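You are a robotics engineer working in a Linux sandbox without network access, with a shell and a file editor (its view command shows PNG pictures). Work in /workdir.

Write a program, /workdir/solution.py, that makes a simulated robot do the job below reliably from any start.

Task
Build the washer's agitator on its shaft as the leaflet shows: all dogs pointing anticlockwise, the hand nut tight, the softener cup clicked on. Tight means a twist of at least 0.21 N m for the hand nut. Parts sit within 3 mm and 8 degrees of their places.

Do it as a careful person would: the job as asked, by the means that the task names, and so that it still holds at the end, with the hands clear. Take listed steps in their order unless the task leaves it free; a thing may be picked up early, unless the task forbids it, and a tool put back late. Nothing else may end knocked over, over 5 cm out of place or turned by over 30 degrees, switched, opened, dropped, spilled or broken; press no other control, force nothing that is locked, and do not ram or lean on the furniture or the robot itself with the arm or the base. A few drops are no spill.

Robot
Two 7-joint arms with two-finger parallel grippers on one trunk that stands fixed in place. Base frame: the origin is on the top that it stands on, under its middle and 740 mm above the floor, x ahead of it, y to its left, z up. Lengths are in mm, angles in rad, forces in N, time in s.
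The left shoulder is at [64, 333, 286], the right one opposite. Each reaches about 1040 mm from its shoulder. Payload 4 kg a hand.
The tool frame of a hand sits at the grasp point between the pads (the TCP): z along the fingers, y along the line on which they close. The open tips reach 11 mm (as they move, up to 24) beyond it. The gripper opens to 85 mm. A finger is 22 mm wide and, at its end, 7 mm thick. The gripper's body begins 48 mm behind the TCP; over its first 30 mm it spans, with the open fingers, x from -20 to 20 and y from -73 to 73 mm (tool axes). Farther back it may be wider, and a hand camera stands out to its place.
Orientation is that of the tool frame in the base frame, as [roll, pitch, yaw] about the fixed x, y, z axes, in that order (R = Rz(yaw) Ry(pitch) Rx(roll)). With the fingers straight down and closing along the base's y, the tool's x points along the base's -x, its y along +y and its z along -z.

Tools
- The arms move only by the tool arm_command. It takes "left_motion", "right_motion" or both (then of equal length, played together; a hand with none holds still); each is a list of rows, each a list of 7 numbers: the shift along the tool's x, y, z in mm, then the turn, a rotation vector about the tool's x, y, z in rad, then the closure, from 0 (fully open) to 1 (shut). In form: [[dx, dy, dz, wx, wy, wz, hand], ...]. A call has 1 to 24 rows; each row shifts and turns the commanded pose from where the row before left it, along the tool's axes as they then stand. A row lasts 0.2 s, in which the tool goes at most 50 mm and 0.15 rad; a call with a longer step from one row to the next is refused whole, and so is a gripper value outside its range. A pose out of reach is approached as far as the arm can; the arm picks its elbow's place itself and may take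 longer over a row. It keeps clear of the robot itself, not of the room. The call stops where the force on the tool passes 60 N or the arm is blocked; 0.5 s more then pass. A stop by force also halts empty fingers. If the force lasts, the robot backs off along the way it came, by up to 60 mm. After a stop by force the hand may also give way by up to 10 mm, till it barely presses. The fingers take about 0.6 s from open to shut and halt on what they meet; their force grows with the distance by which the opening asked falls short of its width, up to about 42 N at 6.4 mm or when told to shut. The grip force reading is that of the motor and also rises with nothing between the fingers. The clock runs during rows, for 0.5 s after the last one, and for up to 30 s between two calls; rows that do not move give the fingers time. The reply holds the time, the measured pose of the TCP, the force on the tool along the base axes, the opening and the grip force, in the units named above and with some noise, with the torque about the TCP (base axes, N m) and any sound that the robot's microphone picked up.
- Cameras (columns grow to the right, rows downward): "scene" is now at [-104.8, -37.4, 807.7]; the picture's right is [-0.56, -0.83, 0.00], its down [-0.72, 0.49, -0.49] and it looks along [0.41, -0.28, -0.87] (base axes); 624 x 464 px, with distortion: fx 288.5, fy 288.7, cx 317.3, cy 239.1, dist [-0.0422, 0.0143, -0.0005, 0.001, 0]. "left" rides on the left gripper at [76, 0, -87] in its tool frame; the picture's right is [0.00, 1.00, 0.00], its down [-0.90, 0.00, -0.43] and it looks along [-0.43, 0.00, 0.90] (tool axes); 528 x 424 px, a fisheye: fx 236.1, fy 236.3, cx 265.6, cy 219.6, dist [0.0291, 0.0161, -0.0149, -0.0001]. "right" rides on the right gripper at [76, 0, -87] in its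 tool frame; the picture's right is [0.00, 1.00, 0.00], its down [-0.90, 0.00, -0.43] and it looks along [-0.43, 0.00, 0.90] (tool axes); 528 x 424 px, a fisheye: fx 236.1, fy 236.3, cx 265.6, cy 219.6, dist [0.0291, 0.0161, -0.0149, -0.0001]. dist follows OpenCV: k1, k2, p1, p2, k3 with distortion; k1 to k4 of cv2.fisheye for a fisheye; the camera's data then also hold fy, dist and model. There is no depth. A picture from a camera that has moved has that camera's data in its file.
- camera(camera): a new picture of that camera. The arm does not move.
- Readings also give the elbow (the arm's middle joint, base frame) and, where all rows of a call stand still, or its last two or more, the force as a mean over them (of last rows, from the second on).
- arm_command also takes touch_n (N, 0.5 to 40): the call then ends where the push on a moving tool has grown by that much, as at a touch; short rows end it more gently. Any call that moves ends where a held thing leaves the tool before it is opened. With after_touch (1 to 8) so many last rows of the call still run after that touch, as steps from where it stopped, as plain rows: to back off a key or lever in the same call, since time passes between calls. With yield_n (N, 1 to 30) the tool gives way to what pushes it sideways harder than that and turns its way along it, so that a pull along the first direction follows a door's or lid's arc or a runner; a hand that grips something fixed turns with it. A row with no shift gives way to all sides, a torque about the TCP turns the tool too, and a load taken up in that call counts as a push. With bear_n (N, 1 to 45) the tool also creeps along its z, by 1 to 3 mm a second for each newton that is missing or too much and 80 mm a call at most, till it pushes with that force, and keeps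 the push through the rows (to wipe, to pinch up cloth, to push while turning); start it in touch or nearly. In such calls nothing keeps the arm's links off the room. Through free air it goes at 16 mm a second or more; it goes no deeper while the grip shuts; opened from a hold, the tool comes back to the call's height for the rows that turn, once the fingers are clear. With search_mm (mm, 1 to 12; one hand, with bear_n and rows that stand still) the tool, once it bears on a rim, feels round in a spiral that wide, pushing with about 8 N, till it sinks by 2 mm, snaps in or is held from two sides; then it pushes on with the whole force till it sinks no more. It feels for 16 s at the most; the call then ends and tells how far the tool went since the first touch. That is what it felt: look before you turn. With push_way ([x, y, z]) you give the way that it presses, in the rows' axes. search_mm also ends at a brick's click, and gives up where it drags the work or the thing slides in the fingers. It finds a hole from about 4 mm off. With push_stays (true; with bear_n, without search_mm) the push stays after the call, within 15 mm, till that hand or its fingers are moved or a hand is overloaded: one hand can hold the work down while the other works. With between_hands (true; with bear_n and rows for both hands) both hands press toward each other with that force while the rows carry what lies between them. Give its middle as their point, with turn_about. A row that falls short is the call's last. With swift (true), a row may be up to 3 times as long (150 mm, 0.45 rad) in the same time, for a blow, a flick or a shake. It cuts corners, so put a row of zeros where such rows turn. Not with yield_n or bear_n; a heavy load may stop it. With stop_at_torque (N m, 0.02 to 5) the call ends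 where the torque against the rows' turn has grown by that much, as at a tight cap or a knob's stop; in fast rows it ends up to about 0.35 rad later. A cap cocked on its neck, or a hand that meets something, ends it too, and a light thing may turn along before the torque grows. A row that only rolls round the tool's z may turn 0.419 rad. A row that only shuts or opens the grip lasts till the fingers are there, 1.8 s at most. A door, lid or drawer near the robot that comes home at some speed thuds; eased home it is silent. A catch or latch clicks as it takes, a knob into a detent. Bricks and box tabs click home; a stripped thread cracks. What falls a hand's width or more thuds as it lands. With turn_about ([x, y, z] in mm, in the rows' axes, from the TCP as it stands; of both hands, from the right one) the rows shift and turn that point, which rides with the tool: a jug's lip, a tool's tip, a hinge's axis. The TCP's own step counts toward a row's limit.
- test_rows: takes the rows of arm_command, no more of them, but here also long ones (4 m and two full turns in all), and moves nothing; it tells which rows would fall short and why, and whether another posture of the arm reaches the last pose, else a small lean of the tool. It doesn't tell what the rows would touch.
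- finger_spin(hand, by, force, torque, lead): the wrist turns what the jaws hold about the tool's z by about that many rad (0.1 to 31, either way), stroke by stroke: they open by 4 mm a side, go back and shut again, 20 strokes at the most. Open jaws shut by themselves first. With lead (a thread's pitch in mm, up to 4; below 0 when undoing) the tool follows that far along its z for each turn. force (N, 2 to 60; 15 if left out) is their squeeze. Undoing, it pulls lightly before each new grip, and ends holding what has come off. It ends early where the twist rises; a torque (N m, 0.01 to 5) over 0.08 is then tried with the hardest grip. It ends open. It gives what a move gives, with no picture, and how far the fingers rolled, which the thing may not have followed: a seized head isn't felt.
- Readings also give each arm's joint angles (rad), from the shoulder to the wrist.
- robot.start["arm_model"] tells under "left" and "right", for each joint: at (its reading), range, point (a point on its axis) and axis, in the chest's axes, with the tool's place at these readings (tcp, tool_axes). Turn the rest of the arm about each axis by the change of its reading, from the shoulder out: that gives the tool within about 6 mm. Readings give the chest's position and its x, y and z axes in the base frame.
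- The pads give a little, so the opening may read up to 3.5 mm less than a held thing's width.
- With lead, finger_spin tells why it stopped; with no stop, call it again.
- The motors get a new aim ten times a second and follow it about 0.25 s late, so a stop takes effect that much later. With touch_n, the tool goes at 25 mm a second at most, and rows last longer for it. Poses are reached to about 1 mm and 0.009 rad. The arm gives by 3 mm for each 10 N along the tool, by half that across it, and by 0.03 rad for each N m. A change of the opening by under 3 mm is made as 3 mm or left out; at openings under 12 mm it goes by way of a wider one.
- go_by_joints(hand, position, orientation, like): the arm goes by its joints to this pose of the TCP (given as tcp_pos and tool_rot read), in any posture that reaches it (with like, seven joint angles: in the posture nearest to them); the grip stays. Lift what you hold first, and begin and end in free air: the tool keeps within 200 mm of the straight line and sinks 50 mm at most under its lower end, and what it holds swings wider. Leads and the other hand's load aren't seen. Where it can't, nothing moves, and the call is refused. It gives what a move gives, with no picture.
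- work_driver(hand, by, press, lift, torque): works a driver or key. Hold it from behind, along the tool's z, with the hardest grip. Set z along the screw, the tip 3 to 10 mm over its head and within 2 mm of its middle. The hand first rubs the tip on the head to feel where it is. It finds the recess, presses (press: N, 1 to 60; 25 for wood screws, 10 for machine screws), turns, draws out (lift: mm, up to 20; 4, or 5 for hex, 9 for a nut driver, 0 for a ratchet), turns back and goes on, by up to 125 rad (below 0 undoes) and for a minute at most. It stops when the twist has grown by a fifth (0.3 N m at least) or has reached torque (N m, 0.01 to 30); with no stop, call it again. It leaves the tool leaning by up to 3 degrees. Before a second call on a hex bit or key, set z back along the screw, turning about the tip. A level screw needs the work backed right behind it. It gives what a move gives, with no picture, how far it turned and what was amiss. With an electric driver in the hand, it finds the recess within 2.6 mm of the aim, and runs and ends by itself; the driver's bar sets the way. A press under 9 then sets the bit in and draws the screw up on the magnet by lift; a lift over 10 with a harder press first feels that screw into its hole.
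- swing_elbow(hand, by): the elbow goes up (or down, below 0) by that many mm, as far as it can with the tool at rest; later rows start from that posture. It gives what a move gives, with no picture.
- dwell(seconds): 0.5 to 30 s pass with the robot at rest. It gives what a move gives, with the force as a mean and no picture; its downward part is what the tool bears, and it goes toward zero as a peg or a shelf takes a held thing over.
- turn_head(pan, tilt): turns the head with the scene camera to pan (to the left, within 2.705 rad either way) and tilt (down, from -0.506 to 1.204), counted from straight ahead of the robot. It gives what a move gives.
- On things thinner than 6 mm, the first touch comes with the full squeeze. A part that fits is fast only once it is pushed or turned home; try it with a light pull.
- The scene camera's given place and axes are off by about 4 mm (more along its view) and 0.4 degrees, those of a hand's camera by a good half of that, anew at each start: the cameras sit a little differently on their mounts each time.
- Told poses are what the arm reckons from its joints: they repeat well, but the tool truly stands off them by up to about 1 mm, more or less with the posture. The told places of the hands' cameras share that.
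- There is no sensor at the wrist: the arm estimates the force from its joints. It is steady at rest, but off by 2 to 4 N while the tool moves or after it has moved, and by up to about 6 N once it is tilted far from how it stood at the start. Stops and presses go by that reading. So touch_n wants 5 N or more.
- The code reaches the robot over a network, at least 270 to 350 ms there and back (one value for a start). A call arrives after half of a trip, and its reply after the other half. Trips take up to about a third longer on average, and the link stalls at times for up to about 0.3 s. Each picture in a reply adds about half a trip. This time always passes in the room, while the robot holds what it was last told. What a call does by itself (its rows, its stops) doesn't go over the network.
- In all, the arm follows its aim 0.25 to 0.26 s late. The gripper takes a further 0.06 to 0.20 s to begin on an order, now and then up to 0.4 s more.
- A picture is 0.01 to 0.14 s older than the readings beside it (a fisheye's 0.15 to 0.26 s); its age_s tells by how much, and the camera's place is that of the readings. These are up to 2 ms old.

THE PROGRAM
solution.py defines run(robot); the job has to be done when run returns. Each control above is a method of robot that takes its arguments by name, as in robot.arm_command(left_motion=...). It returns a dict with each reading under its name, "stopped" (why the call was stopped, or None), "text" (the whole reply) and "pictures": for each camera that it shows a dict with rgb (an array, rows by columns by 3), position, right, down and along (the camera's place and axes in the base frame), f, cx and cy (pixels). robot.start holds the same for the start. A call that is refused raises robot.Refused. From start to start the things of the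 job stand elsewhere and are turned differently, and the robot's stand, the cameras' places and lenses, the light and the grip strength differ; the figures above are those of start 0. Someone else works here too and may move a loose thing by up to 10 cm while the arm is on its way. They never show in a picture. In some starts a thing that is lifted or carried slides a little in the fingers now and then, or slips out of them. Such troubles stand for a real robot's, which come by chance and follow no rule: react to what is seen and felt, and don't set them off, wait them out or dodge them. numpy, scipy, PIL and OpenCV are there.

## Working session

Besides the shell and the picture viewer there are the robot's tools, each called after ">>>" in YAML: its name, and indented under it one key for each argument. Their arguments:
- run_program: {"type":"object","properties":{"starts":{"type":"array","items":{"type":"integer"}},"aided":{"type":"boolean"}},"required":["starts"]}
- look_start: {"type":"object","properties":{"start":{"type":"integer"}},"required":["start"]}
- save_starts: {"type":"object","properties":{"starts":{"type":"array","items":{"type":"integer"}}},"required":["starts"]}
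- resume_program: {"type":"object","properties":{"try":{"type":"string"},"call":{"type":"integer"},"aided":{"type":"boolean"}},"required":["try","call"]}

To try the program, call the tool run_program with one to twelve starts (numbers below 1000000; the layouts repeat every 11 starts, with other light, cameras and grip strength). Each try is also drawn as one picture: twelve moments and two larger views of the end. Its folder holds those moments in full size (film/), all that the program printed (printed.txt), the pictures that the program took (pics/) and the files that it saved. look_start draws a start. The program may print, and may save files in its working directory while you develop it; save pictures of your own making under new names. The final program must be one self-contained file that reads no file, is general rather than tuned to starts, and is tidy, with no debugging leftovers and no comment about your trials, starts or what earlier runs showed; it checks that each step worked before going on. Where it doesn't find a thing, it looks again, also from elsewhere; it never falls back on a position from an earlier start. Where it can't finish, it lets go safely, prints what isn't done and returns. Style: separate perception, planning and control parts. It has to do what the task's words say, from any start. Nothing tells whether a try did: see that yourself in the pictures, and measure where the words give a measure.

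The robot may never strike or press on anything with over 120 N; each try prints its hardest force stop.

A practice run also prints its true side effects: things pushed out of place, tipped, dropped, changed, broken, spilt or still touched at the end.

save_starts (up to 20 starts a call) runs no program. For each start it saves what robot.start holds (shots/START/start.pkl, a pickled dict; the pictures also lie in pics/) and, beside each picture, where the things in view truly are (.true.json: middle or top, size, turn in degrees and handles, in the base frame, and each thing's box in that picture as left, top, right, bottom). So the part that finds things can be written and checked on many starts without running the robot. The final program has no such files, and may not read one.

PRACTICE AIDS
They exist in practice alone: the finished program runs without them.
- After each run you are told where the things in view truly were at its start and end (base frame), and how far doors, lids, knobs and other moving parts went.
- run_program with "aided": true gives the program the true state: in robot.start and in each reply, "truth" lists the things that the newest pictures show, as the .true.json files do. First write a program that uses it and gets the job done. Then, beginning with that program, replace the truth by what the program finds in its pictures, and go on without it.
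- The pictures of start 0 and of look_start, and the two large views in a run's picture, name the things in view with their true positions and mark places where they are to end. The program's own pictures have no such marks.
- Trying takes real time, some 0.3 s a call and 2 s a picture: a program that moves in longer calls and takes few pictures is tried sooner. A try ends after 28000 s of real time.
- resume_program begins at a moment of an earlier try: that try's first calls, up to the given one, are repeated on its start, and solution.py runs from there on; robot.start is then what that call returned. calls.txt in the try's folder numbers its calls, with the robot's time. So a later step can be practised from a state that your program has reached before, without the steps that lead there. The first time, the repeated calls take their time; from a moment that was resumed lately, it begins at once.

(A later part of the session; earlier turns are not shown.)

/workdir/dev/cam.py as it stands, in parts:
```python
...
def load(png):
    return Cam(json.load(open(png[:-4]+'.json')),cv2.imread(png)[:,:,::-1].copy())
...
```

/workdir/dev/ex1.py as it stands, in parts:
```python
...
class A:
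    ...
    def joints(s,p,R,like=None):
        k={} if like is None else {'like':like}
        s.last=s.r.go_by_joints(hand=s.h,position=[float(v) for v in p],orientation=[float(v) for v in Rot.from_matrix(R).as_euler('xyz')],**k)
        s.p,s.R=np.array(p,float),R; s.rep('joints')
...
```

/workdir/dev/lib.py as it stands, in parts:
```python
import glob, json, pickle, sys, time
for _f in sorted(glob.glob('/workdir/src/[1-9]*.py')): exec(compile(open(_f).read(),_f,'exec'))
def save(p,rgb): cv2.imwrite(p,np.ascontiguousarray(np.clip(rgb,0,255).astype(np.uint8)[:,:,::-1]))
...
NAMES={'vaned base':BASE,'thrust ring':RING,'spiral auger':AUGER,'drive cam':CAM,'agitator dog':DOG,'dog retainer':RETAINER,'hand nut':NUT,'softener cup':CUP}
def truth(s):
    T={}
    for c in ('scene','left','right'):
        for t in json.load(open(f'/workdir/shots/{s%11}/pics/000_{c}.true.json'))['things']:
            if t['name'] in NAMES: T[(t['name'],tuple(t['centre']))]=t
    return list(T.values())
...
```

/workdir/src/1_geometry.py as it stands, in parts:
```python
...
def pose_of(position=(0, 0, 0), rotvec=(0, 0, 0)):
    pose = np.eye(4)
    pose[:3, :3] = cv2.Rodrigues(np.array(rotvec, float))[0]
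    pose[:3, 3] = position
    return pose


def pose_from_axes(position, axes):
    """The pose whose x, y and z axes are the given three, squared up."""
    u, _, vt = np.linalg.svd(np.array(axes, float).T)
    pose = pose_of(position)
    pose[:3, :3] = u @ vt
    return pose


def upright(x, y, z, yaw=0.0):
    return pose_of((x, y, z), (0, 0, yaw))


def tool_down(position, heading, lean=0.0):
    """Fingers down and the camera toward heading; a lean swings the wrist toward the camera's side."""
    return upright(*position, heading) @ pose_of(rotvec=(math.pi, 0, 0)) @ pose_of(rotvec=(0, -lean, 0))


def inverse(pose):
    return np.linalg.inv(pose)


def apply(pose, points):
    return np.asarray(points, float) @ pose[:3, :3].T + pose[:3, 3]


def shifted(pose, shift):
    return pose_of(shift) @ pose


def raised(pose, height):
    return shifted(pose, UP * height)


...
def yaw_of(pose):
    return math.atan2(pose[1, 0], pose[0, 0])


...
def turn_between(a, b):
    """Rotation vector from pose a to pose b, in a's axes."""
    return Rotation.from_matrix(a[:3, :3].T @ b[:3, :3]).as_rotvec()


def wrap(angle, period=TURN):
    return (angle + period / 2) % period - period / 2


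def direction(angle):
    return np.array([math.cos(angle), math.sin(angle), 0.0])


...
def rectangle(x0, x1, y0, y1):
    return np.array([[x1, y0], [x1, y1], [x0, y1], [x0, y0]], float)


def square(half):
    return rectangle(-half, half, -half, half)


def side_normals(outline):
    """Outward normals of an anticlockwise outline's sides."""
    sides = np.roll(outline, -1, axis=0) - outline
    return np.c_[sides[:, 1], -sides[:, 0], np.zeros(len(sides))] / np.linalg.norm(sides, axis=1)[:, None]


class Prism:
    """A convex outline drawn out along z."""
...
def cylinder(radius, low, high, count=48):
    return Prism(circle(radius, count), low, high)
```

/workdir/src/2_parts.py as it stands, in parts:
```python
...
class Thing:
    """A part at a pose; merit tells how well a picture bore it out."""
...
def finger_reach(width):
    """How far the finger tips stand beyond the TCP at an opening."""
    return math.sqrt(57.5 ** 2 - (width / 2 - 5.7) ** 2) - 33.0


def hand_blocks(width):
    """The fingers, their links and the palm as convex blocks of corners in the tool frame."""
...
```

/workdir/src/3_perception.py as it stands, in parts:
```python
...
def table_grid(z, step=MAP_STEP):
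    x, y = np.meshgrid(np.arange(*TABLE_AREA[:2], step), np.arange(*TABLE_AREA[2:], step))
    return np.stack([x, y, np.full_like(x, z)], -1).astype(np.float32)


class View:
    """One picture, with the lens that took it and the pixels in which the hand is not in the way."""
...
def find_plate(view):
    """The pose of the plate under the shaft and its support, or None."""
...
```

View /workdir/tmp/a.png

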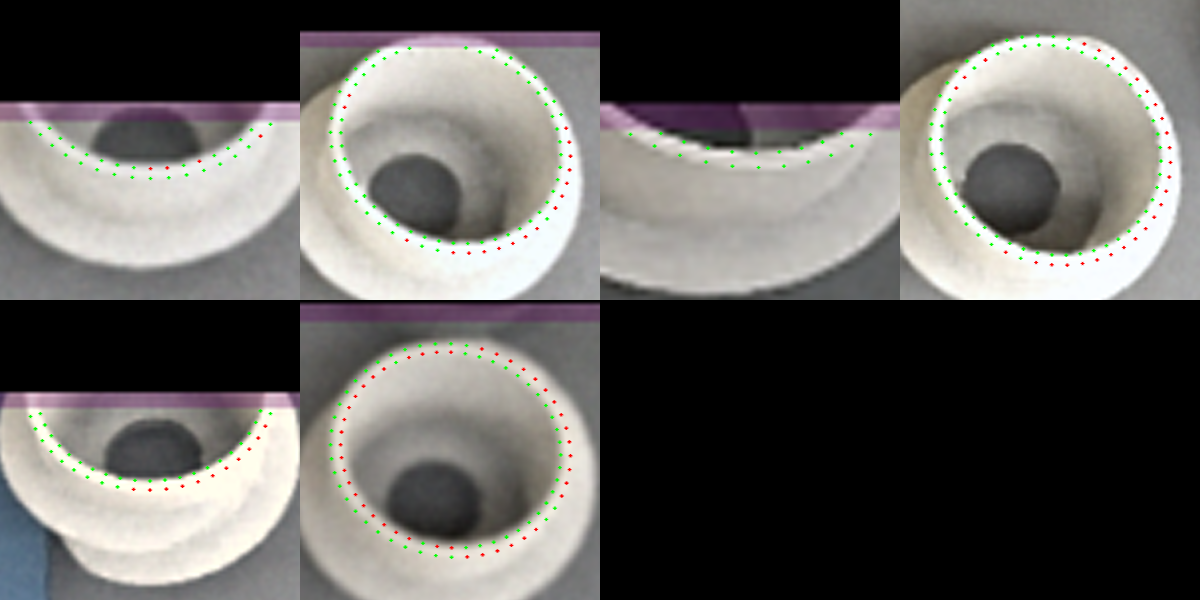

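```bash
cd /workdir; cat > src/4_planning.py <<'E'


# ======================================================================================================
# Planning
# ======================================================================================================

BUILDER, HELPER = "right", "left"       # the one arm mounts every part; the other fetches what it can't reach
CARRY_HEIGHTS = (265.0, 200.0)          # of the lowest point of hand and load on the way; the higher if in reach
LOOK_HEIGHT = 100.0                     # of the hand over its grasp when it takes the last look
LEAST_CLEARANCE, GOOD_CLEARANCE = 1.2, 8.0


class Linkage:
    """An arm's joints. Its plain posture has the elbow up, in the upright plane through shoulder and wrist."""

    def __init__(self, start, side):
        model = start["arm_model"][side]
        chest = pose_from_axes(start["chest position"], start["chest axes"])
        self.zero, self.limits = np.array(model["at"]), np.array(model["range"])
        self.points, self.axes = apply(chest, model["point"]), np.array(model["axis"]) @ chest[:3, :3].T
        self.tool = chest @ pose_from_axes(model["tcp"], model["tool_axes"])
        self.foot = self.points[0] * (1, 1, 0)

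    def bearing(self, position):
        return math.atan2(position[1] - self.foot[1], position[0] - self.foot[0])

    def forward(self, angles):
        """The tool's pose and how it changes with each joint."""
        chain, points, axes = np.eye(4), [], []
        for point, axis, turn in zip(self.points, self.axes, angles - self.zero):
            points.append(apply(chain, point))
            axes.append(chain[:3, :3] @ axis)
            chain = chain @ pose_of(point, axis * turn) @ pose_of(-point)
        tool = chain @ self.tool
        return tool, np.hstack([np.cross(axes, tool[:3, 3] - points) / 300, axes]).T

    def posture(self, pose):
        """The joint angles of the plain posture for a tool pose, or None if it is out of reach."""
        sense, bearing = np.sign(self.axes[0, 2]), self.bearing(pose[:3, 3])
        angles = np.array([sense * bearing, 0.3, 0, 1.6, 0, 1.25, sense * wrap(yaw_of(pose) - bearing)])
        for _ in range(25):
            tool, slopes = self.forward(angles)
            miss = np.r_[(pose[:3, 3] - tool[:3, 3]) / 300, tool[:3, :3] @ turn_between(tool, pose)]
            if np.linalg.norm(miss) < 1e-3:
                inside = (angles > self.limits[:, 0] + 0.06) & (angles < self.limits[:, 1] - 0.06)
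                return angles if inside.all() and angles[3] > 0.3 else None
            slopes[:, 2] = 0
            step = slopes.T @ np.linalg.solve(slopes @ slopes.T + 1e-4 * np.eye(6), miss)
            angles = angles + step * min(1.0, 0.4 / np.abs(step).max())
        return None

    def overhead(self, pose, hang):
        """The pose over the given one at which to travel with a load that hangs so far under the TCP."""
        poses = (raised(pose, height + hang - pose[2, 3]) for height in CARRY_HEIGHTS)
        return next((pose for pose in poses if self.posture(pose) is not None), None)


def hand_points(width):
    """Points on the outside of the fingers, the palm, the camera and the wrist, in the tool frame."""
    blocks = hand_blocks(width) + [Prism(rectangle(40, 100, -24, 24), -125, -68).corners,
                                   cylinder(48, -300, -80, 8).corners]
    return np.vstack([(corners[:, None] + share * (corners - corners[:, None])).reshape(-1, 3)
                      for corners in blocks for share in (0.25, 0.5)]).round(1)


class Obstacle:
    """The upright convex column in which a block stands."""

    def __init__(self, corners):
        self.outline = cv2.convexHull(corners[:, :2].astype(np.float32))[:, 0].astype(float)
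        self.walls = side_normals(self.outline)[:, :2]
        self.offsets = (self.walls * self.outline).sum(1)
        self.top = corners[:, 2].max()

    def gaps(self, points):
        return np.maximum((points[:, :2] @ self.walls.T - self.offsets).max(1), points[:, 2] - self.top)


def clearance(points, obstacles):
    return min(float(obstacle.gaps(points).min()) for obstacle in obstacles)


@dataclass(eq=False)
class Grasp:
    thing: Thing
    side: str
    tool: np.ndarray
    cost: float
    opening: float
    for_mounting: bool      # or else only to set the part down in a better place


def grasp_poses(thing, lean):
    """(tool pose, cost) for the ways to take a part that stands on the table."""
    part = thing.part
    headings = yaw_of(thing.pose) + np.array([90, 270]) * DEG if part is DOG else np.arange(0, 360, 15) * DEG
    for heading in headings:
        for rank, tips in enumerate(part.tips):
            for across in {part.rim, -part.rim}:
                tool = tool_down(thing.pose[:3, 3] + UP * (tips + 11 * math.sin(abs(lean))), heading, lean)
                yield tool @ pose_of((0, across, -finger_reach(part.width))), 4 * rank + 10 * abs(lean)


def plan_grasps(thing, obstacles, linkages, mountable):
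    """The grasps of a part that are clear and in reach, the best first."""
    for side, leans in ((BUILDER, (0,)), (HELPER, (0,)), (BUILDER, (-0.35, 0.35)), (HELPER, (-0.35, 0.35))):
        linkage, grasps = linkages[side], []
        for slack, opening in enumerate((thing.part.opening, thing.part.width + 7)):
            points = np.unique(hand_points(opening), axis=0)
            for lean in leans:
                for tool, cost in grasp_poses(thing, lean):
                    gap = clearance(apply(tool, points), obstacles)
                    twist = abs(wrap(yaw_of(tool) - linkage.bearing(tool[:3, 3])))
                    direct = side == BUILDER and not lean and mountable(inverse(tool) @ thing.pose)
                    cost += 2 * slack + twist + 1.5 * max(GOOD_CLEARANCE - gap, 0) + 30 * (not direct)
                    if gap > LEAST_CLEARANCE:
                        grasps.append(Grasp(thing, side, tool, cost, opening, direct))
        for grasp in sorted(grasps, key=lambda grasp: grasp.cost):
            if linkage.posture(grasp.tool) is not None and linkage.overhead(grasp.tool, grasp.tool[2, 3]) is not None:
                yield grasp


def seat_choices(part, shaft, pins):
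    """The poses that the part may have in the agitator, about the shaft's or a free pin's pose."""
    if part is DOG:
        return [raised(pin, part.seat) for pin in pins]
    count = part.symmetry or 72
    return [shaft @ upright(0, 0, part.seat, k * TURN / count) for k in range(count)]


def plan_seat(grip, seats, linkage):
    """The seat that a part held with the grip reaches with the wrist least twisted, or None."""
    def twist(seat):
        return abs(wrap(yaw_of(seat @ inverse(grip)) - linkage.bearing(seat[:3, 3])))

    seat = min(seats, key=twist)
    return seat if twist(seat) < 135 * DEG else None


def staging_pose(tool, linkage):
    """Where to begin the way in to a pose over the shaft: straight out from the shoulder."""
    offset = (tool[:3, 3] - linkage.foot) * (1, 1, 0)
    return shifted(tool, offset * max(245 / np.linalg.norm(offset) - 1, 0))


def free_places(part, obstacles, proven_table, linkages):
    """Places to set a part down at, clear of everything and in easy reach of both arms, the best first."""
    places = table_grid(0, 20.0).reshape(-1, 3).astype(float)
    gaps = np.min([obstacle.gaps(places) for obstacle in obstacles], 0) - part.radius
    reach = np.array([np.linalg.norm(places - linkage.foot, axis=1) for linkage in linkages.values()])
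    inside = (places[:, :2] @ proven_table.walls.T - proven_table.offsets).max(1) < -0.5 * part.radius
    good = inside & (gaps > 12) & (reach.min(0) > 280) & (reach.max(0) < 580) & (places[:, 0] > 150)
    return places[good][np.argsort(-np.minimum(gaps, 70)[good] + 0.02 * reach.max(0)[good])]
E
cat > src/5_control.py <<'E'


# ======================================================================================================
# Control
# ======================================================================================================

TOUCH = 8.0
OPENINGS = (0, 8.9, 12.9, 17, 34.4, 51.1, 68.5, 85), (1, 0.9, 0.85, 0.8, 0.6, 0.4, 0.2, 0)


class Setback(Exception):
    """A step did not work; it may be tried again."""


class Arm:
    """One arm with its gripper and camera."""

    def __init__(self, robot, side):
        self.robot, self.side, self.reading = robot, side, robot.start
        self.linkage = Linkage(robot.start, side)
        self.aim = self.pose
        self.closure = float(np.interp(self.width, *OPENINGS))
        self.mount, self.gains = np.zeros(6), None

    @property
    def pose(self):
        return pose_of(self.reading[f"{self.side}_tcp_pos"],
                       Rotation.from_euler("xyz", self.reading[f"{self.side}_tool_rot"]).as_rotvec())

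    @property
    def width(self):
        return self.reading[f"{self.side}_grip_width"]

    @property
    def force(self):
        return np.array(self.reading[f"{self.side}_contact_force"])

    def send(self, rows, **options):
        rows = [[*map(float, row), self.closure] for row in rows]
        self.reading = self.robot.arm_command(**{f"{self.side}_motion": rows}, **options)
        trace(self, options)
        return not self.reading["stopped"]

    def move(self, target, step=45.0, **options):
        """Goes straight to the target; tells whether it got there without a stop."""
        start = self.aim
        shift, turn = target[:3, 3] - start[:3, 3], turn_between(start, target)
        count = max(1, math.ceil(np.linalg.norm(shift) / step), math.ceil(np.linalg.norm(turn) / 0.14))
        rows = [[*(shift / count) @ (start @ pose_of(rotvec=turn * i / count))[:3, :3], *turn / count]
                for i in range(count)]
        if all(self.send(rows[i:i + 24], **options) for i in range(0, count, 24)):
            self.aim = target
            return np.linalg.norm(self.pose[:3, 3] - target[:3, 3]) < 8
        self.aim = self.pose
        if "row's line" in self.reading["text"]:
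            share = np.clip((self.pose[:3, 3] - start[:3, 3]) @ shift / max(shift @ shift, 1e-9), 0, 1)
            self.aim = shifted(start, share * shift) @ pose_of(rotvec=share * turn)
        return False

    def go(self, target, step=45.0):
        if not self.move(target, step):
            raise Setback("the arm did not get where it was sent")

    def lower(self, depth, step=4.0, touch=TOUCH):
        """Goes straight down till it touches; tells whether the way was free."""
        return self.move(raised(self.aim, -depth), step, touch_n=touch)

    def rise_to(self, height, step=45.0):
        return self.move(raised(self.aim, max(height - self.aim[2, 3], 0)), step)

    def settle(self, target, point=(0, 0, 0), within=0.35):
        """In free air: brings a point that rides with the tool to where the target pose would have it."""
        for _ in range(6):
            miss = apply(target, point) - apply(self.pose, point)
            if np.hypot(*miss[:2]) < within and abs(miss[2]) < 2 * within:
                return
            if np.linalg.norm(miss) > 6 or np.linalg.norm(self.force) > 14:
                raise Setback("something is in the hand's way")
            self.go(shifted(self.aim, 0.8 * miss))

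    def travel(self, target):
        """Goes by the joints to the target, in the plain posture."""
        posture = self.linkage.posture(target)
        if posture is None:
            raise Setback("a pose is out of reach")
        try:
            self.reading = self.robot.go_by_joints(
                hand=self.side, position=target[:3, 3].tolist(), like=posture.tolist(),
                orientation=Rotation.from_matrix(target[:3, :3]).as_euler("xyz").tolist())
        except self.robot.Refused as refusal:
            raise Setback(f"a pose was refused: {refusal}") from refusal
        trace(self, "joints")
        self.aim = self.pose if self.reading["stopped"] else target
        if self.reading["stopped"]:
            raise Setback("the arm was stopped on its way")

    def set_opening(self, width):
        self.closure = float(np.interp(width, *OPENINGS))
        self.send([np.zeros(6)] * 2)

    def press(self, force, seconds, **options):
        """Pushes along the fingers with a steady force."""
        self.send([np.zeros(6)] * round(seconds / 0.2), bear_n=force, **options)
        self.aim = shifted(self.aim, self.pose[:3, 3] - self.aim[:3, 3])

    def spin(self, angle, torque):
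        """Screws down what is between the fingers; gives how far they rolled and whether the torque was reached."""
        self.reading = self.robot.finger_spin(hand=self.side, by=angle, force=20, torque=torque, lead=THREAD_PITCH)
        trace(self, "spin")
        self.aim, self.closure = self.pose, float(np.interp(self.width, *OPENINGS))
        return self.reading["fingers rolled"], "torque" in (self.reading["stopped"] or "")

    def look(self):
        self.reading = self.robot.dwell(seconds=0.5)
        picture = self.robot.camera(camera=self.side)["pictures"][self.side]
        view = View(picture, self.mount, self.gains, self.pose, self.width)
        self.gains = view.gains
        return view
E
cat > src/0_debug.py <<'E'
def trace(arm, tag=""):
    r = arm.reading; h = arm.side
    extra = [l for l in r['text'].split('\n') if not l.startswith(('left', 'right', 'chest', 'head', 't:', 'truth'))]
    print('   ', h[0], r['t'], r[h + '_tcp_pos'], r[h + '_tool_rot'], 'F', r[h + '_contact_force'], 'w', r[h + '_grip_width'], tag or '', *[e[:110] for e in extra])
E
sed -i "s/\[1-9\]\*.py/[0-9]*.py/" dev/lib.py
cat > solution.py <<'E'
import sys; sys.path.insert(0,'/workdir/dev')
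from lib import *
def run(robot):
    L,R=Arm(robot,'left'),Arm(robot,'right')
    T=[t for t in truth_of(robot)]
    L.travel(tool_down((300,600,400),45*DEG))
    for p,h in (((250,-200,400),15),((200,80,400),20),((210,-540,400),-20)):
        R.travel(tool_down(p,h*DEG)); v=R.look()
        if h==15: pl=find_plate(v)
    S=pl[0]; b=R.linkage.bearing(S[:3,3]); print(S[:3,3],pl[1])
    R.travel(staging_pose(tool_down(S[:3,3]+UP*300,b),R.linkage))
    for h,off in ((0,0),(-70,76),(-70,0),(70,76),(70,0)):
        R.go(tool_down(S[:3,3]+UP*265-off*direction(b+h*DEG),b+h*DEG)); R.look()
    R.go(tool_down(S[:3,3]+UP*300+90*direction(b),b))
    obs=[Obstacle(c) for c in ROBOT_BLOCKS]+[Obstacle(apply(S,Prism(square(125),0,12).corners)),Obstacle(apply(S,cylinder(9,0,231,8).corners))]
    th=[Thing(NAMES[t['name']],upright(*t['centre'][:2],0,t['yaw']*DEG)@pose_of(-NAMES[t['name']].middle*(1,1,0))) for t in T]
    links={'left':L.linkage,'right':R.linkage}; nd=0
    for t in th:
        g=next(plan_grasps(t,obs+[Obstacle(b) for o in th if o is not t for b in o.blocks()],links,lambda grip:True),None)
        print(t.part.name,t.pose[:2,3].round(),None if g is None else (g.side,round(yaw_of(g.tool)/DEG),round(g.cost,1),g.tool[2,3].round(1)))
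        if t.part is DOG:
            nd+=1
            if nd>1: continue
        if g and g.side=='right':
            try:
                R.set_opening(g.opening); R.travel(R.linkage.overhead(g.tool,g.tool[2,3])); R.go(raised(g.tool,LOOK_HEIGHT)); R.look()
                R.go(R.linkage.overhead(g.tool,g.tool[2,3]))
            except Setback as e: print('SETBACK',e)
def truth_of(robot):
    p=np.array(robot.start['right_tcp_pos'])
    s=min(range(11),key=lambda s:np.abs(np.array(pickle.load(open(f'/workdir/shots/{s}/start.pkl','rb'))['right_tcp_pos'])-p).sum())
    return truth(s)
E
cd dev; cat > t5.py <<'E'
from lib import *
for s in range(11):
    st=pickle.load(open(f'../shots/{s}/start.pkl','rb')); links={h:Linkage(st,h) for h in ('left','right')}
    S=upright(202,-249,0) if s!=4 else upright(88,-249,0)
    obs=[Obstacle(c) for c in ROBOT_BLOCKS]+[Obstacle(apply(S,Prism(square(125),0,12).corners)),Obstacle(apply(S,cylinder(9,0,231,8).corners))]
    th=[Thing(NAMES[t['name']],upright(*t['centre'][:2],0,t['yaw']*DEG)@pose_of(-NAMES[t['name']].middle*(1,1,0))) for t in truth(s)]
    out=[];t0=time.time()
    for i,t in enumerate(th):
        g=next(plan_grasps(t,obs+[Obstacle(b) for o in th[i+1:] for b in o.blocks()],links,lambda grip:True),None)
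        if g is None or g.cost>3: out.append((t.part.name,t.pose[:2,3].round().tolist(),None if g is None else (g.side,round(yaw_of(g.tool)/DEG),round(g.cost,1),round(g.tool[2,3]))))
    print(s,round(time.time()-t0,1),out)
for p,h in (((250,-200,400),15),((200,80,400),20),((210,-540,400),-20)): print(links['right'].posture(tool_down(p,h*DEG)))
print(links['left'].posture(tool_down((300,600,400),45*DEG)))
E
python3 t5.py
```

```text
0 0.6 []
1 0.6 []
2 0.6 [('dog', [31.0, -205.0], ('left', -152, 32.9, 34))]
3 0.6 []
4 1.4 [('thrust ring', [305.0, -302.0], ('left', -75, 30.1, 22)), ('dog', [69.0, -104.0], ('left', -35, 44.1, 38)), ('dog', [-95.0, 20.0], None), ('dog', [264.0, -222.0], ('left', -99, 30.5, 34)), ('hand nut', [133.0, -418.0], None)]
5 0.6 [('dog', [241.0, -114.0], ('right', 9, 13.9, 38))]
6 0.8 [('hand nut', [82.0, -74.0], ('right', -15, 35.2, 30))]
7 0.6 [('dog', [213.0, 164.0], ('right', 122, 10.9, 34))]
8 0.6 [('dog', [68.0, -55.0], ('left', -91, 42.0, 37))]
9 0.6 [('dog', [351.0, -126.0], ('right', 41, 5.5, 34))]
10 0.6 [('dog', [213.0, -100.0], ('right', 4, 6.2, 34))]
[ 5.94806270e-01 -2.00788370e-01  0.00000000e+00  1.73564770e+00
  8.39435326e-05  1.60671753e+00 -3.32962247e-01]
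[ 1.23891560e+00  2.88196477e-01  0.00000000e+00  1.21810536e+00
  7.79942141e-05  1.63528520e+00 -8.89797415e-01]
[-9.55411836e-01 -1.34381002e-01  0.00000000e+00  1.68394546e+00
  6.96122153e-05  1.59201890e+00  6.06381693e-01]
[-8.48329729e-01  1.11850242e-01  0.00000000e+00  1.44140584e+00
 -8.67591659e-05  1.58843488e+00  6.28141308e-02]
```

>>> run_program:
  starts: [11,12,13,14,16,17,18,19,20,21]

```text
start 11: the program ran to its end; ended at 149 s after 75 calls; force stops 0; side effects: none; picture: runs/020_start11/film.png
truly, at the start (base frame, mm): vaned base middle [171.0, -612.0, 83.0], turned 70.0 degrees; thrust ring middle [323.0, -409.0, 4.0], turned 33.0 degrees; spiral auger middle [165.0, -35.0, 47.0], turned 94.0 degrees; drive cam middle [321.0, -45.0, 12.0], turned 97.0 degrees; agitator dog middle [68.0, 118.0, 9.0], turned 15.0 degrees; agitator dog middle [386.0, -222.0, 9.0], turned -106.0 degrees; agitator dog middle [311.0, 223.0, 9.0], turned 51.0 degrees; agitator dog middle [416.0, -110.0, 9.0], turned -92.0 degrees; dog retainer middle [378.0, -551.0, 8.0], turned -159.0 degrees; hand nut middle [401.0, -276.0, 9.0], turned -53.0 degrees; softener cup middle [417.0, 99.0, 48.0], turned 148.0 degrees
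truly, at the end (base frame, mm): vaned base middle [171.0, -612.0, 83.0], turned 70.0 degrees; thrust ring middle [323.0, -409.0, 4.0], turned 33.0 degrees; spiral auger middle [165.0, -35.0, 47.0], turned 94.0 degrees; drive cam middle [321.0, -45.0, 12.0], turned 97.0 degrees; agitator dog middle [68.0, 118.0, 9.0], turned 15.0 degrees; agitator dog middle [386.0, -222.0, 9.0], turned -106.0 degrees; agitator dog middle [311.0, 223.0, 9.0], turned 51.0 degrees; agitator dog middle [416.0, -110.0, 9.0], turned -92.0 degrees; dog retainer middle [378.0, -551.0, 8.0], turned -159.0 degrees; hand nut middle [401.0, -276.0, 9.0], turned -53.0 degrees; softener cup middle [417.0, 99.0, 48.0], turned 148.0 degrees
.4))
    r 82.3 [398.8, -326.6, 286.5] [-3.14, 0.002, -0.004] F [0.9, 1.1, 0.6] w 19.5 
    r 87.6 [14.4, 146.0, 365.2] [3.138, 0.001, 1.566] F [1.1, 0.9, -0.6] w 19.5 joints
    r 89.2 [15.4, 145.8, 200.1] [3.138, 0.003, 1.574] F [0.0, -0.3, 0.6] w 19.5 
    r 92.6 [15.5, 146.5, 365.6] [3.138, -0.002, 1.572] F [1.0, 0.4, -0.5] w 19.5 
drive cam [312. -41.] ('right', 45, 0.1, np.float64(37.7))
    r 94.3 [15.3, 145.3, 365.6] [3.138, 0.0, 1.575] F [0.5, 0.9, -0.6] w 34.3 
    r 97.5 [311.9, -41.2, 302.9] [-3.138, 0.002, 0.783] F [-1.0, 1.1, 0.6] w 34.3 joints
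    r 99.1 [311.6, -41.4, 137.5] [-3.138, 0.005, 0.785] F [-1.2, -0.7, -0.3] w 34.3 
    r 102.5 [311.6, -41.2, 302.5] [-3.138, -0.002, 0.784] F [0.1, 1.6, -0.9] w 34.3 
dog [ 388. -174.] ('right', -48, 1.3, np.float64(34.5))
    r 104.0 [311.6, -41.1, 302.6] [-3.138, 0.002, 0.785] F [0.8, 0.9, -0.4] w 24.6 
    r 108.5 [388.5, -174.0, 299.6] [-3.14, 0.003, -0.836] F [-0.7, 1.9, -1.8] w 24.6 joints
    r 110.1 [388.5, -174.0, 134.5] [-3.142, 0.005, -0.834] F [-0.2, 0.1, 0.3] w 24.6 
    r 113.6 [387.8, -173.8, 300.1] [-3.14, 0.0, -0.836] F [0.5, 0.3, 1.3] w 24.6 
dog [402. -45.] ('right', 58, 0.3, np.float64(34.5))
dog [ 385. -220.] ('right', 31, 0.2, np.float64(34.5))
dog [311. 133.] ('right', -4, 1.1, np.float64(34.5))
retainer [ 406. -446.] ('right', -15, 0.1, np.float64(29.7))
    r 115.3 [387.9, -173.9, 299.6] [3.14, 0.0, -0.835] F [0.4, -0.1, 0.4] w 37.4 
    r 120.2 [405.9, -446.3, 294.9] [-3.14, 0.0, -0.265] F [-1.2, 0.6, -0.6] w 37.4 joints
    r 121.8 [406.1, -445.7, 129.2] [-3.14, 0.002, -0.263] F [1.1, 1.3, 0.4] w 37.4 
    r 125.3 [405.3, -445.6, 294.7] [-3.14, -0.003, -0.265] F [-0.2, 1.5, -1.5] w 37.4 
hand nut [ 82. -74.] ('right', -15, 35.2, np.float64(30.0))
    r 127.6 [405.4, -445.6, 294.3] [-3.14, 0.0, -0.265] F [-0.3, 1.4, -0.9] w 45.6 
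    r 132.2 [89.7, -76.0, 295.3] [-3.14, 0.347, -0.266] F [-1.0, 0.9, -1.8] w 45.6 joints
    r 133.8 [89.7, -76.3, 129.8] [3.14, 0.351, -0.261] F [-1.0, 2.7, 0.0] w 45.6 
    r 137.4 [89.5, -76.6, 295.1] [-3.14, 0.347, -0.262] F [0.6, 0.6, -0.1] w 45.6 
softener cup [221. 105.] ('right', 75, 0.1, np.float64(99.2))
    r 138.9 [89.9, -76.2, 295.1] [-3.142, 0.349, -0.262] F [0.5, 0.3, -0.1] w 51.5 
    r 143.6 [221.1, 105.5, 363.9] [-3.136, 0.004, 1.307] F [-0.4, 1.2, -1.5] w 51.5 joints
    r 145.2 [221.1, 105.6, 198.9] [-3.14, 0.0, 1.307] F [0.4, 0.4, 2.0] w 51.5 
    r 148.8 [220.3, 104.7, 364.1] [-3.14, -0.003, 1.305] F [-1.6, 0.7, 0.3] w 51.5

start 12: the program ran to its end; ended at 150 s after 75 calls; force stops 0; side effects: none; picture: runs/020_start12/film.png
truly, at the start (base frame, mm): vaned base middle [187.0, -560.0, 83.0], turned 75.0 degrees; thrust ring middle [404.0, -223.0, 4.0], turned 0.0 degrees; spiral auger middle [136.0, 12.0, 47.0], turned 93.0 degrees; drive cam middle [366.0, -56.0, 12.0], turned -138.0 degrees; agitator dog middle [388.0, 173.0, 9.0], turned -22.0 degrees; agitator dog middle [234.0, -29.0, 9.0], turned 180.0 degrees; agitator dog middle [318.0, 114.0, 9.0], turned -21.0 degrees; agitator dog middle [430.0, -154.0, 9.0], turned 163.0 degrees; dog retainer middle [379.0, -556.0, 8.0], turned 21.0 degrees; hand nut middle [379.0, 95.0, 9.0], turned -67.0 degrees; softener cup middle [201.0, 236.0, 48.0], turned -74.0 degrees
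truly, at the end (base frame, mm): vaned base middle [187.0, -560.0, 83.0], turned 75.0 degrees; thrust ring middle [404.0, -223.0, 4.0], turned 0.0 degrees; spiral auger middle [136.0, 12.0, 47.0], turned 93.0 degrees; drive cam middle [366.0, -56.0, 12.0], turned -138.0 degrees; agitator dog middle [388.0, 173.0, 9.0], turned -22.0 degrees; agitator dog middle [234.0, -29.0, 9.0], turned 180.0 degrees; agitator dog middle [318.0, 114.0, 9.0], turned -21.0 degrees; agitator dog middle [430.0, -154.0, 9.0], turned 163.0 degrees; dog retainer middle [379.0, -556.0, 8.0], turned 21.0 degrees; hand nut middle [379.0, 95.0, 9.0], turned -67.0 degrees; softener cup middle [201.0, 236.0, 48.0], turned -74.0 degrees
1, np.float64(100.4))
    r 87.5 [398.8, -286.2, 287.0] [3.141, 0.0, 0.0] F [1.6, 1.6, -0.3] w 20.1 
    r 91.0 [190.4, -46.0, 365.7] [3.14, -0.002, 1.045] F [1.7, 1.2, -0.5] w 20.1 joints
    r 92.7 [190.0, -46.8, 199.9] [3.142, 0.004, 1.045] F [0.0, 1.2, 0.6] w 20.1 
    r 96.4 [190.5, -46.7, 365.7] [-3.142, -0.003, 1.044] F [-0.2, 1.5, -0.4] w 20.1 
drive cam [340. -35.] ('right', 45, 0.0, np.float64(37.7))
    r 98.1 [190.4, -46.6, 365.3] [-3.142, 0.0, 1.044] F [-0.5, 1.7, -0.1] w 35.3 
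    r 100.2 [340.8, -34.8, 302.4] [-3.142, 0.003, 0.784] F [0.1, 1.3, 0.1] w 35.3 joints
    r 101.9 [339.6, -35.1, 137.9] [-3.142, 0.003, 0.786] F [-0.3, 1.1, 0.1] w 35.3 
    r 106.4 [339.8, -35.4, 301.3] [3.14, 0.002, 0.786] F [0.7, 0.9, -0.6] w 35.3 
dog [356.  98.] ('right', 82, 0.5, np.float64(34.5))
    r 108.7 [339.7, -35.1, 302.4] [3.14, 0.002, 0.786] F [0.8, 1.0, -0.7] w 25.1 
    r 111.3 [355.5, 98.5, 299.4] [3.141, 0.005, 1.433] F [-0.5, 1.2, -0.7] w 25.1 joints
    r 113.1 [355.6, 97.2, 134.0] [3.141, 0.003, 1.431] F [-0.4, 0.9, 1.6] w 25.1 
    r 117.6 [356.0, 97.8, 298.7] [3.14, 0.001, 1.431] F [1.0, 1.1, -0.1] w 25.1 
dog [344. 185.] ('right', 124, 1.1, np.float64(34.5))
dog [ 351. -126.] ('right', 41, 2.0, np.float64(34.5))
dog [284.  74.] ('right', 140, 1.4, np.float64(34.5))
retainer [ 357. -398.] ('right', -15, 0.0, np.float64(29.7))
    r 120.0 [355.8, 97.7, 299.4] [3.141, 0.001, 1.431] F [0.6, 1.2, -0.2] w 38.0 
    r 124.2 [356.8, -398.1, 295.0] [-3.14, -0.002, -0.26] F [0.9, 2.5, 0.1] w 38.0 joints
    r 125.9 [356.7, -398.1, 129.5] [-3.14, 0.003, -0.258] F [0.2, 0.8, 1.0] w 38.0 
    r 129.7 [356.9, -398.0, 295.2] [-3.14, -0.003, -0.258] F [1.0, 1.1, 0.8] w 38.0 
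hand nut [ 381. -209.] ('right', 15, 0.1, np.float64(27.7))
    r 131.4 [357.1, -398.2, 294.7] [-3.14, 0.0, -0.258] F [0.7, 1.2, 0.8] w 45.9 
    r 133.9 [380.8, -208.5, 292.9] [-3.14, -0.002, 0.26] F [-0.2, 0.8, -1.0] w 45.9 joints
    r 135.6 [381.2, -209.3, 128.0] [3.141, 0.002, 0.262] F [-0.2, 2.2, 0.2] w 45.9 
    r 139.4 [380.9, -209.2, 293.1] [3.141, -0.002, 0.26] F [0.2, 1.5, 0.2] w 45.9 
softener cup [180. 170.] ('right', 75, 0.0, np.float64(99.2))
    r 141.1 [381.2, -209.0, 292.4] [3.141, -0.002, 0.26] F [0.1, 1.5, 0.2] w 52.1 
    r 144.6 [180.3, 170.3, 363.8] [-3.14, 0.001, 1.311] F [0.3, 1.5, 0.1] w 52.1 joints
    r 146.3 [179.8, 170.0, 199.9] [-3.14, 0.003, 1.309] F [0.6, 1.4, 0.5] w 52.1 
    r 150.1 [180.1, 170.4, 364.3] [-3.141, 0.0, 1.307] F [0.4, 1.9, -0.8] w 52.1

start 13: the program ran to its end; ended at 142 s after 75 calls; force stops 0; side effects: none; picture: runs/020_start13/film.png
truly, at the start (base frame, mm): vaned base middle [196.0, -531.0, 83.0], turned -179.0 degrees; thrust ring middle [377.0, -250.0, 4.0], turned 72.0 degrees; spiral auger middle [242.0, 17.0, 47.0], turned 91.0 degrees; drive cam middle [407.0, -9.0, 12.0], turned 87.0 degrees; agitator dog middle [390.0, -124.0, 9.0], turned -91.0 degrees; agitator dog middle [317.0, -77.0, 9.0], turned 88.0 degrees; agitator dog middle [25.0, -208.0, 9.0], turned 118.0 degrees; agitator dog middle [358.0, 93.0, 9.0], turned 139.0 degrees; dog retainer middle [367.0, -478.0, 8.0], turned -154.0 degrees; hand nut middle [411.0, -346.0, 9.0], turned -134.0 degrees; softener cup middle [140.0, 195.0, 48.0], turned 142.0 degrees
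truly, at the end (base frame, mm): vaned base middle [196.0, -531.0, 83.0], turned -179.0 degrees; thrust ring middle [377.0, -250.0, 4.0], turned 72.0 degrees; spiral auger middle [242.0, 17.0, 47.0], turned 91.0 degrees; drive cam middle [407.0, -9.0, 12.0], turned 87.0 degrees; agitator dog middle [390.0, -124.0, 9.0], turned -91.0 degrees; agitator dog middle [317.0, -77.0, 9.0], turned 88.0 degrees; agitator dog middle [25.0, -208.0, 9.0], turned 118.0 degrees; agitator dog middle [358.0, 93.0, 9.0], turned 139.0 degrees; dog retainer middle [367.0, -478.0, 8.0], turned -154.0 degrees; hand nut middle [411.0, -346.0, 9.0], turned -134.0 degrees; softener cup middle [140.0, 195.0, 48.0], turned 142.0 degrees
loat64(100.4))
    r 83.7 [409.7, -284.0, 286.9] [3.138, 0.001, -0.002] F [-0.1, -0.7, -0.1] w 20.0 
    r 87.3 [186.5, -20.2, 365.6] [3.14, -0.002, 1.311] F [0.0, -0.1, 0.0] w 20.0 joints
    r 89.0 [186.0, -20.7, 200.1] [3.14, 0.002, 1.309] F [-1.8, 0.4, -0.6] w 20.0 
    r 92.5 [185.8, -20.9, 365.3] [3.14, -0.005, 1.309] F [-0.1, 0.4, -1.2] w 20.0 
drive cam [375. -30.] ('right', 45, 0.0, np.float64(37.7))
    r 94.1 [185.9, -20.7, 365.0] [3.14, -0.002, 1.309] F [-0.1, 0.2, -0.9] w 35.1 
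    r 96.3 [375.0, -30.3, 302.5] [3.14, 0.004, 0.787] F [-1.4, -1.2, 0.5] w 35.1 joints
    r 97.9 [374.8, -29.8, 137.9] [3.14, 0.004, 0.787] F [0.3, -1.3, 0.1] w 35.1 
    r 101.5 [374.3, -30.2, 302.7] [3.14, 0.0, 0.789] F [-0.4, -1.1, -0.1] w 35.1 
dog [415.  88.] ('right', 51, 0.0, np.float64(34.5))
    r 102.9 [374.6, -30.0, 302.6] [3.14, 0.002, 0.787] F [-0.5, -1.1, 0.1] w 25.2 
    r 105.1 [415.4, 88.5, 299.2] [-3.142, 0.002, 0.89] F [-1.2, -1.6, 0.5] w 25.2 joints
    r 106.7 [415.5, 88.1, 134.9] [-3.142, 0.002, 0.89] F [-0.2, -0.4, 0.3] w 25.2 
    r 110.1 [414.7, 88.1, 299.7] [3.142, -0.001, 0.89] F [-0.8, -0.3, -0.1] w 25.2 
dog [348. 125.] ('right', 16, 0.7, np.float64(34.5))
dog [250. -49.] ('right', 99, 7.7, np.float64(34.5))
dog [392. 192.] ('right', 90, 0.6, np.float64(34.5))
retainer [ 387. -425.] ('right', -15, 0.0, np.float64(29.7))
    r 111.8 [415.0, 88.2, 299.4] [3.142, 0.0, 0.89] F [-0.8, -0.9, 0.5] w 38.1 
    r 115.7 [387.0, -425.0, 294.6] [-3.14, -0.002, -0.26] F [-0.4, 0.4, 0.8] w 38.1 joints
    r 117.4 [387.2, -425.2, 128.9] [-3.14, 0.004, -0.258] F [-0.6, -0.9, 0.2] w 38.1 
    r 121.0 [387.1, -425.2, 294.7] [-3.14, -0.002, -0.26] F [0.5, -0.6, 0.1] w 38.1 
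hand nut [ 390. -169.] ('right', 30, 0.1, np.float64(27.7))
    r 122.6 [387.0, -425.1, 294.5] [-3.14, 0.0, -0.26] F [0.5, -0.6, 0.0] w 45.9 
    r 125.5 [389.9, -168.5, 292.6] [3.136, 0.0, 0.525] F [0.2, -1.0, -0.6] w 45.9 joints
    r 127.1 [389.6, -169.6, 127.5] [-3.14, 0.002, 0.524] F [-0.4, -1.2, 0.1] w 45.9 
    r 130.6 [389.7, -169.0, 293.1] [-3.14, -0.005, 0.525] F [0.0, -1.8, 0.2] w 45.9 
softener cup [  8. 138.] ('right', 90, 0.1, np.float64(99.2))
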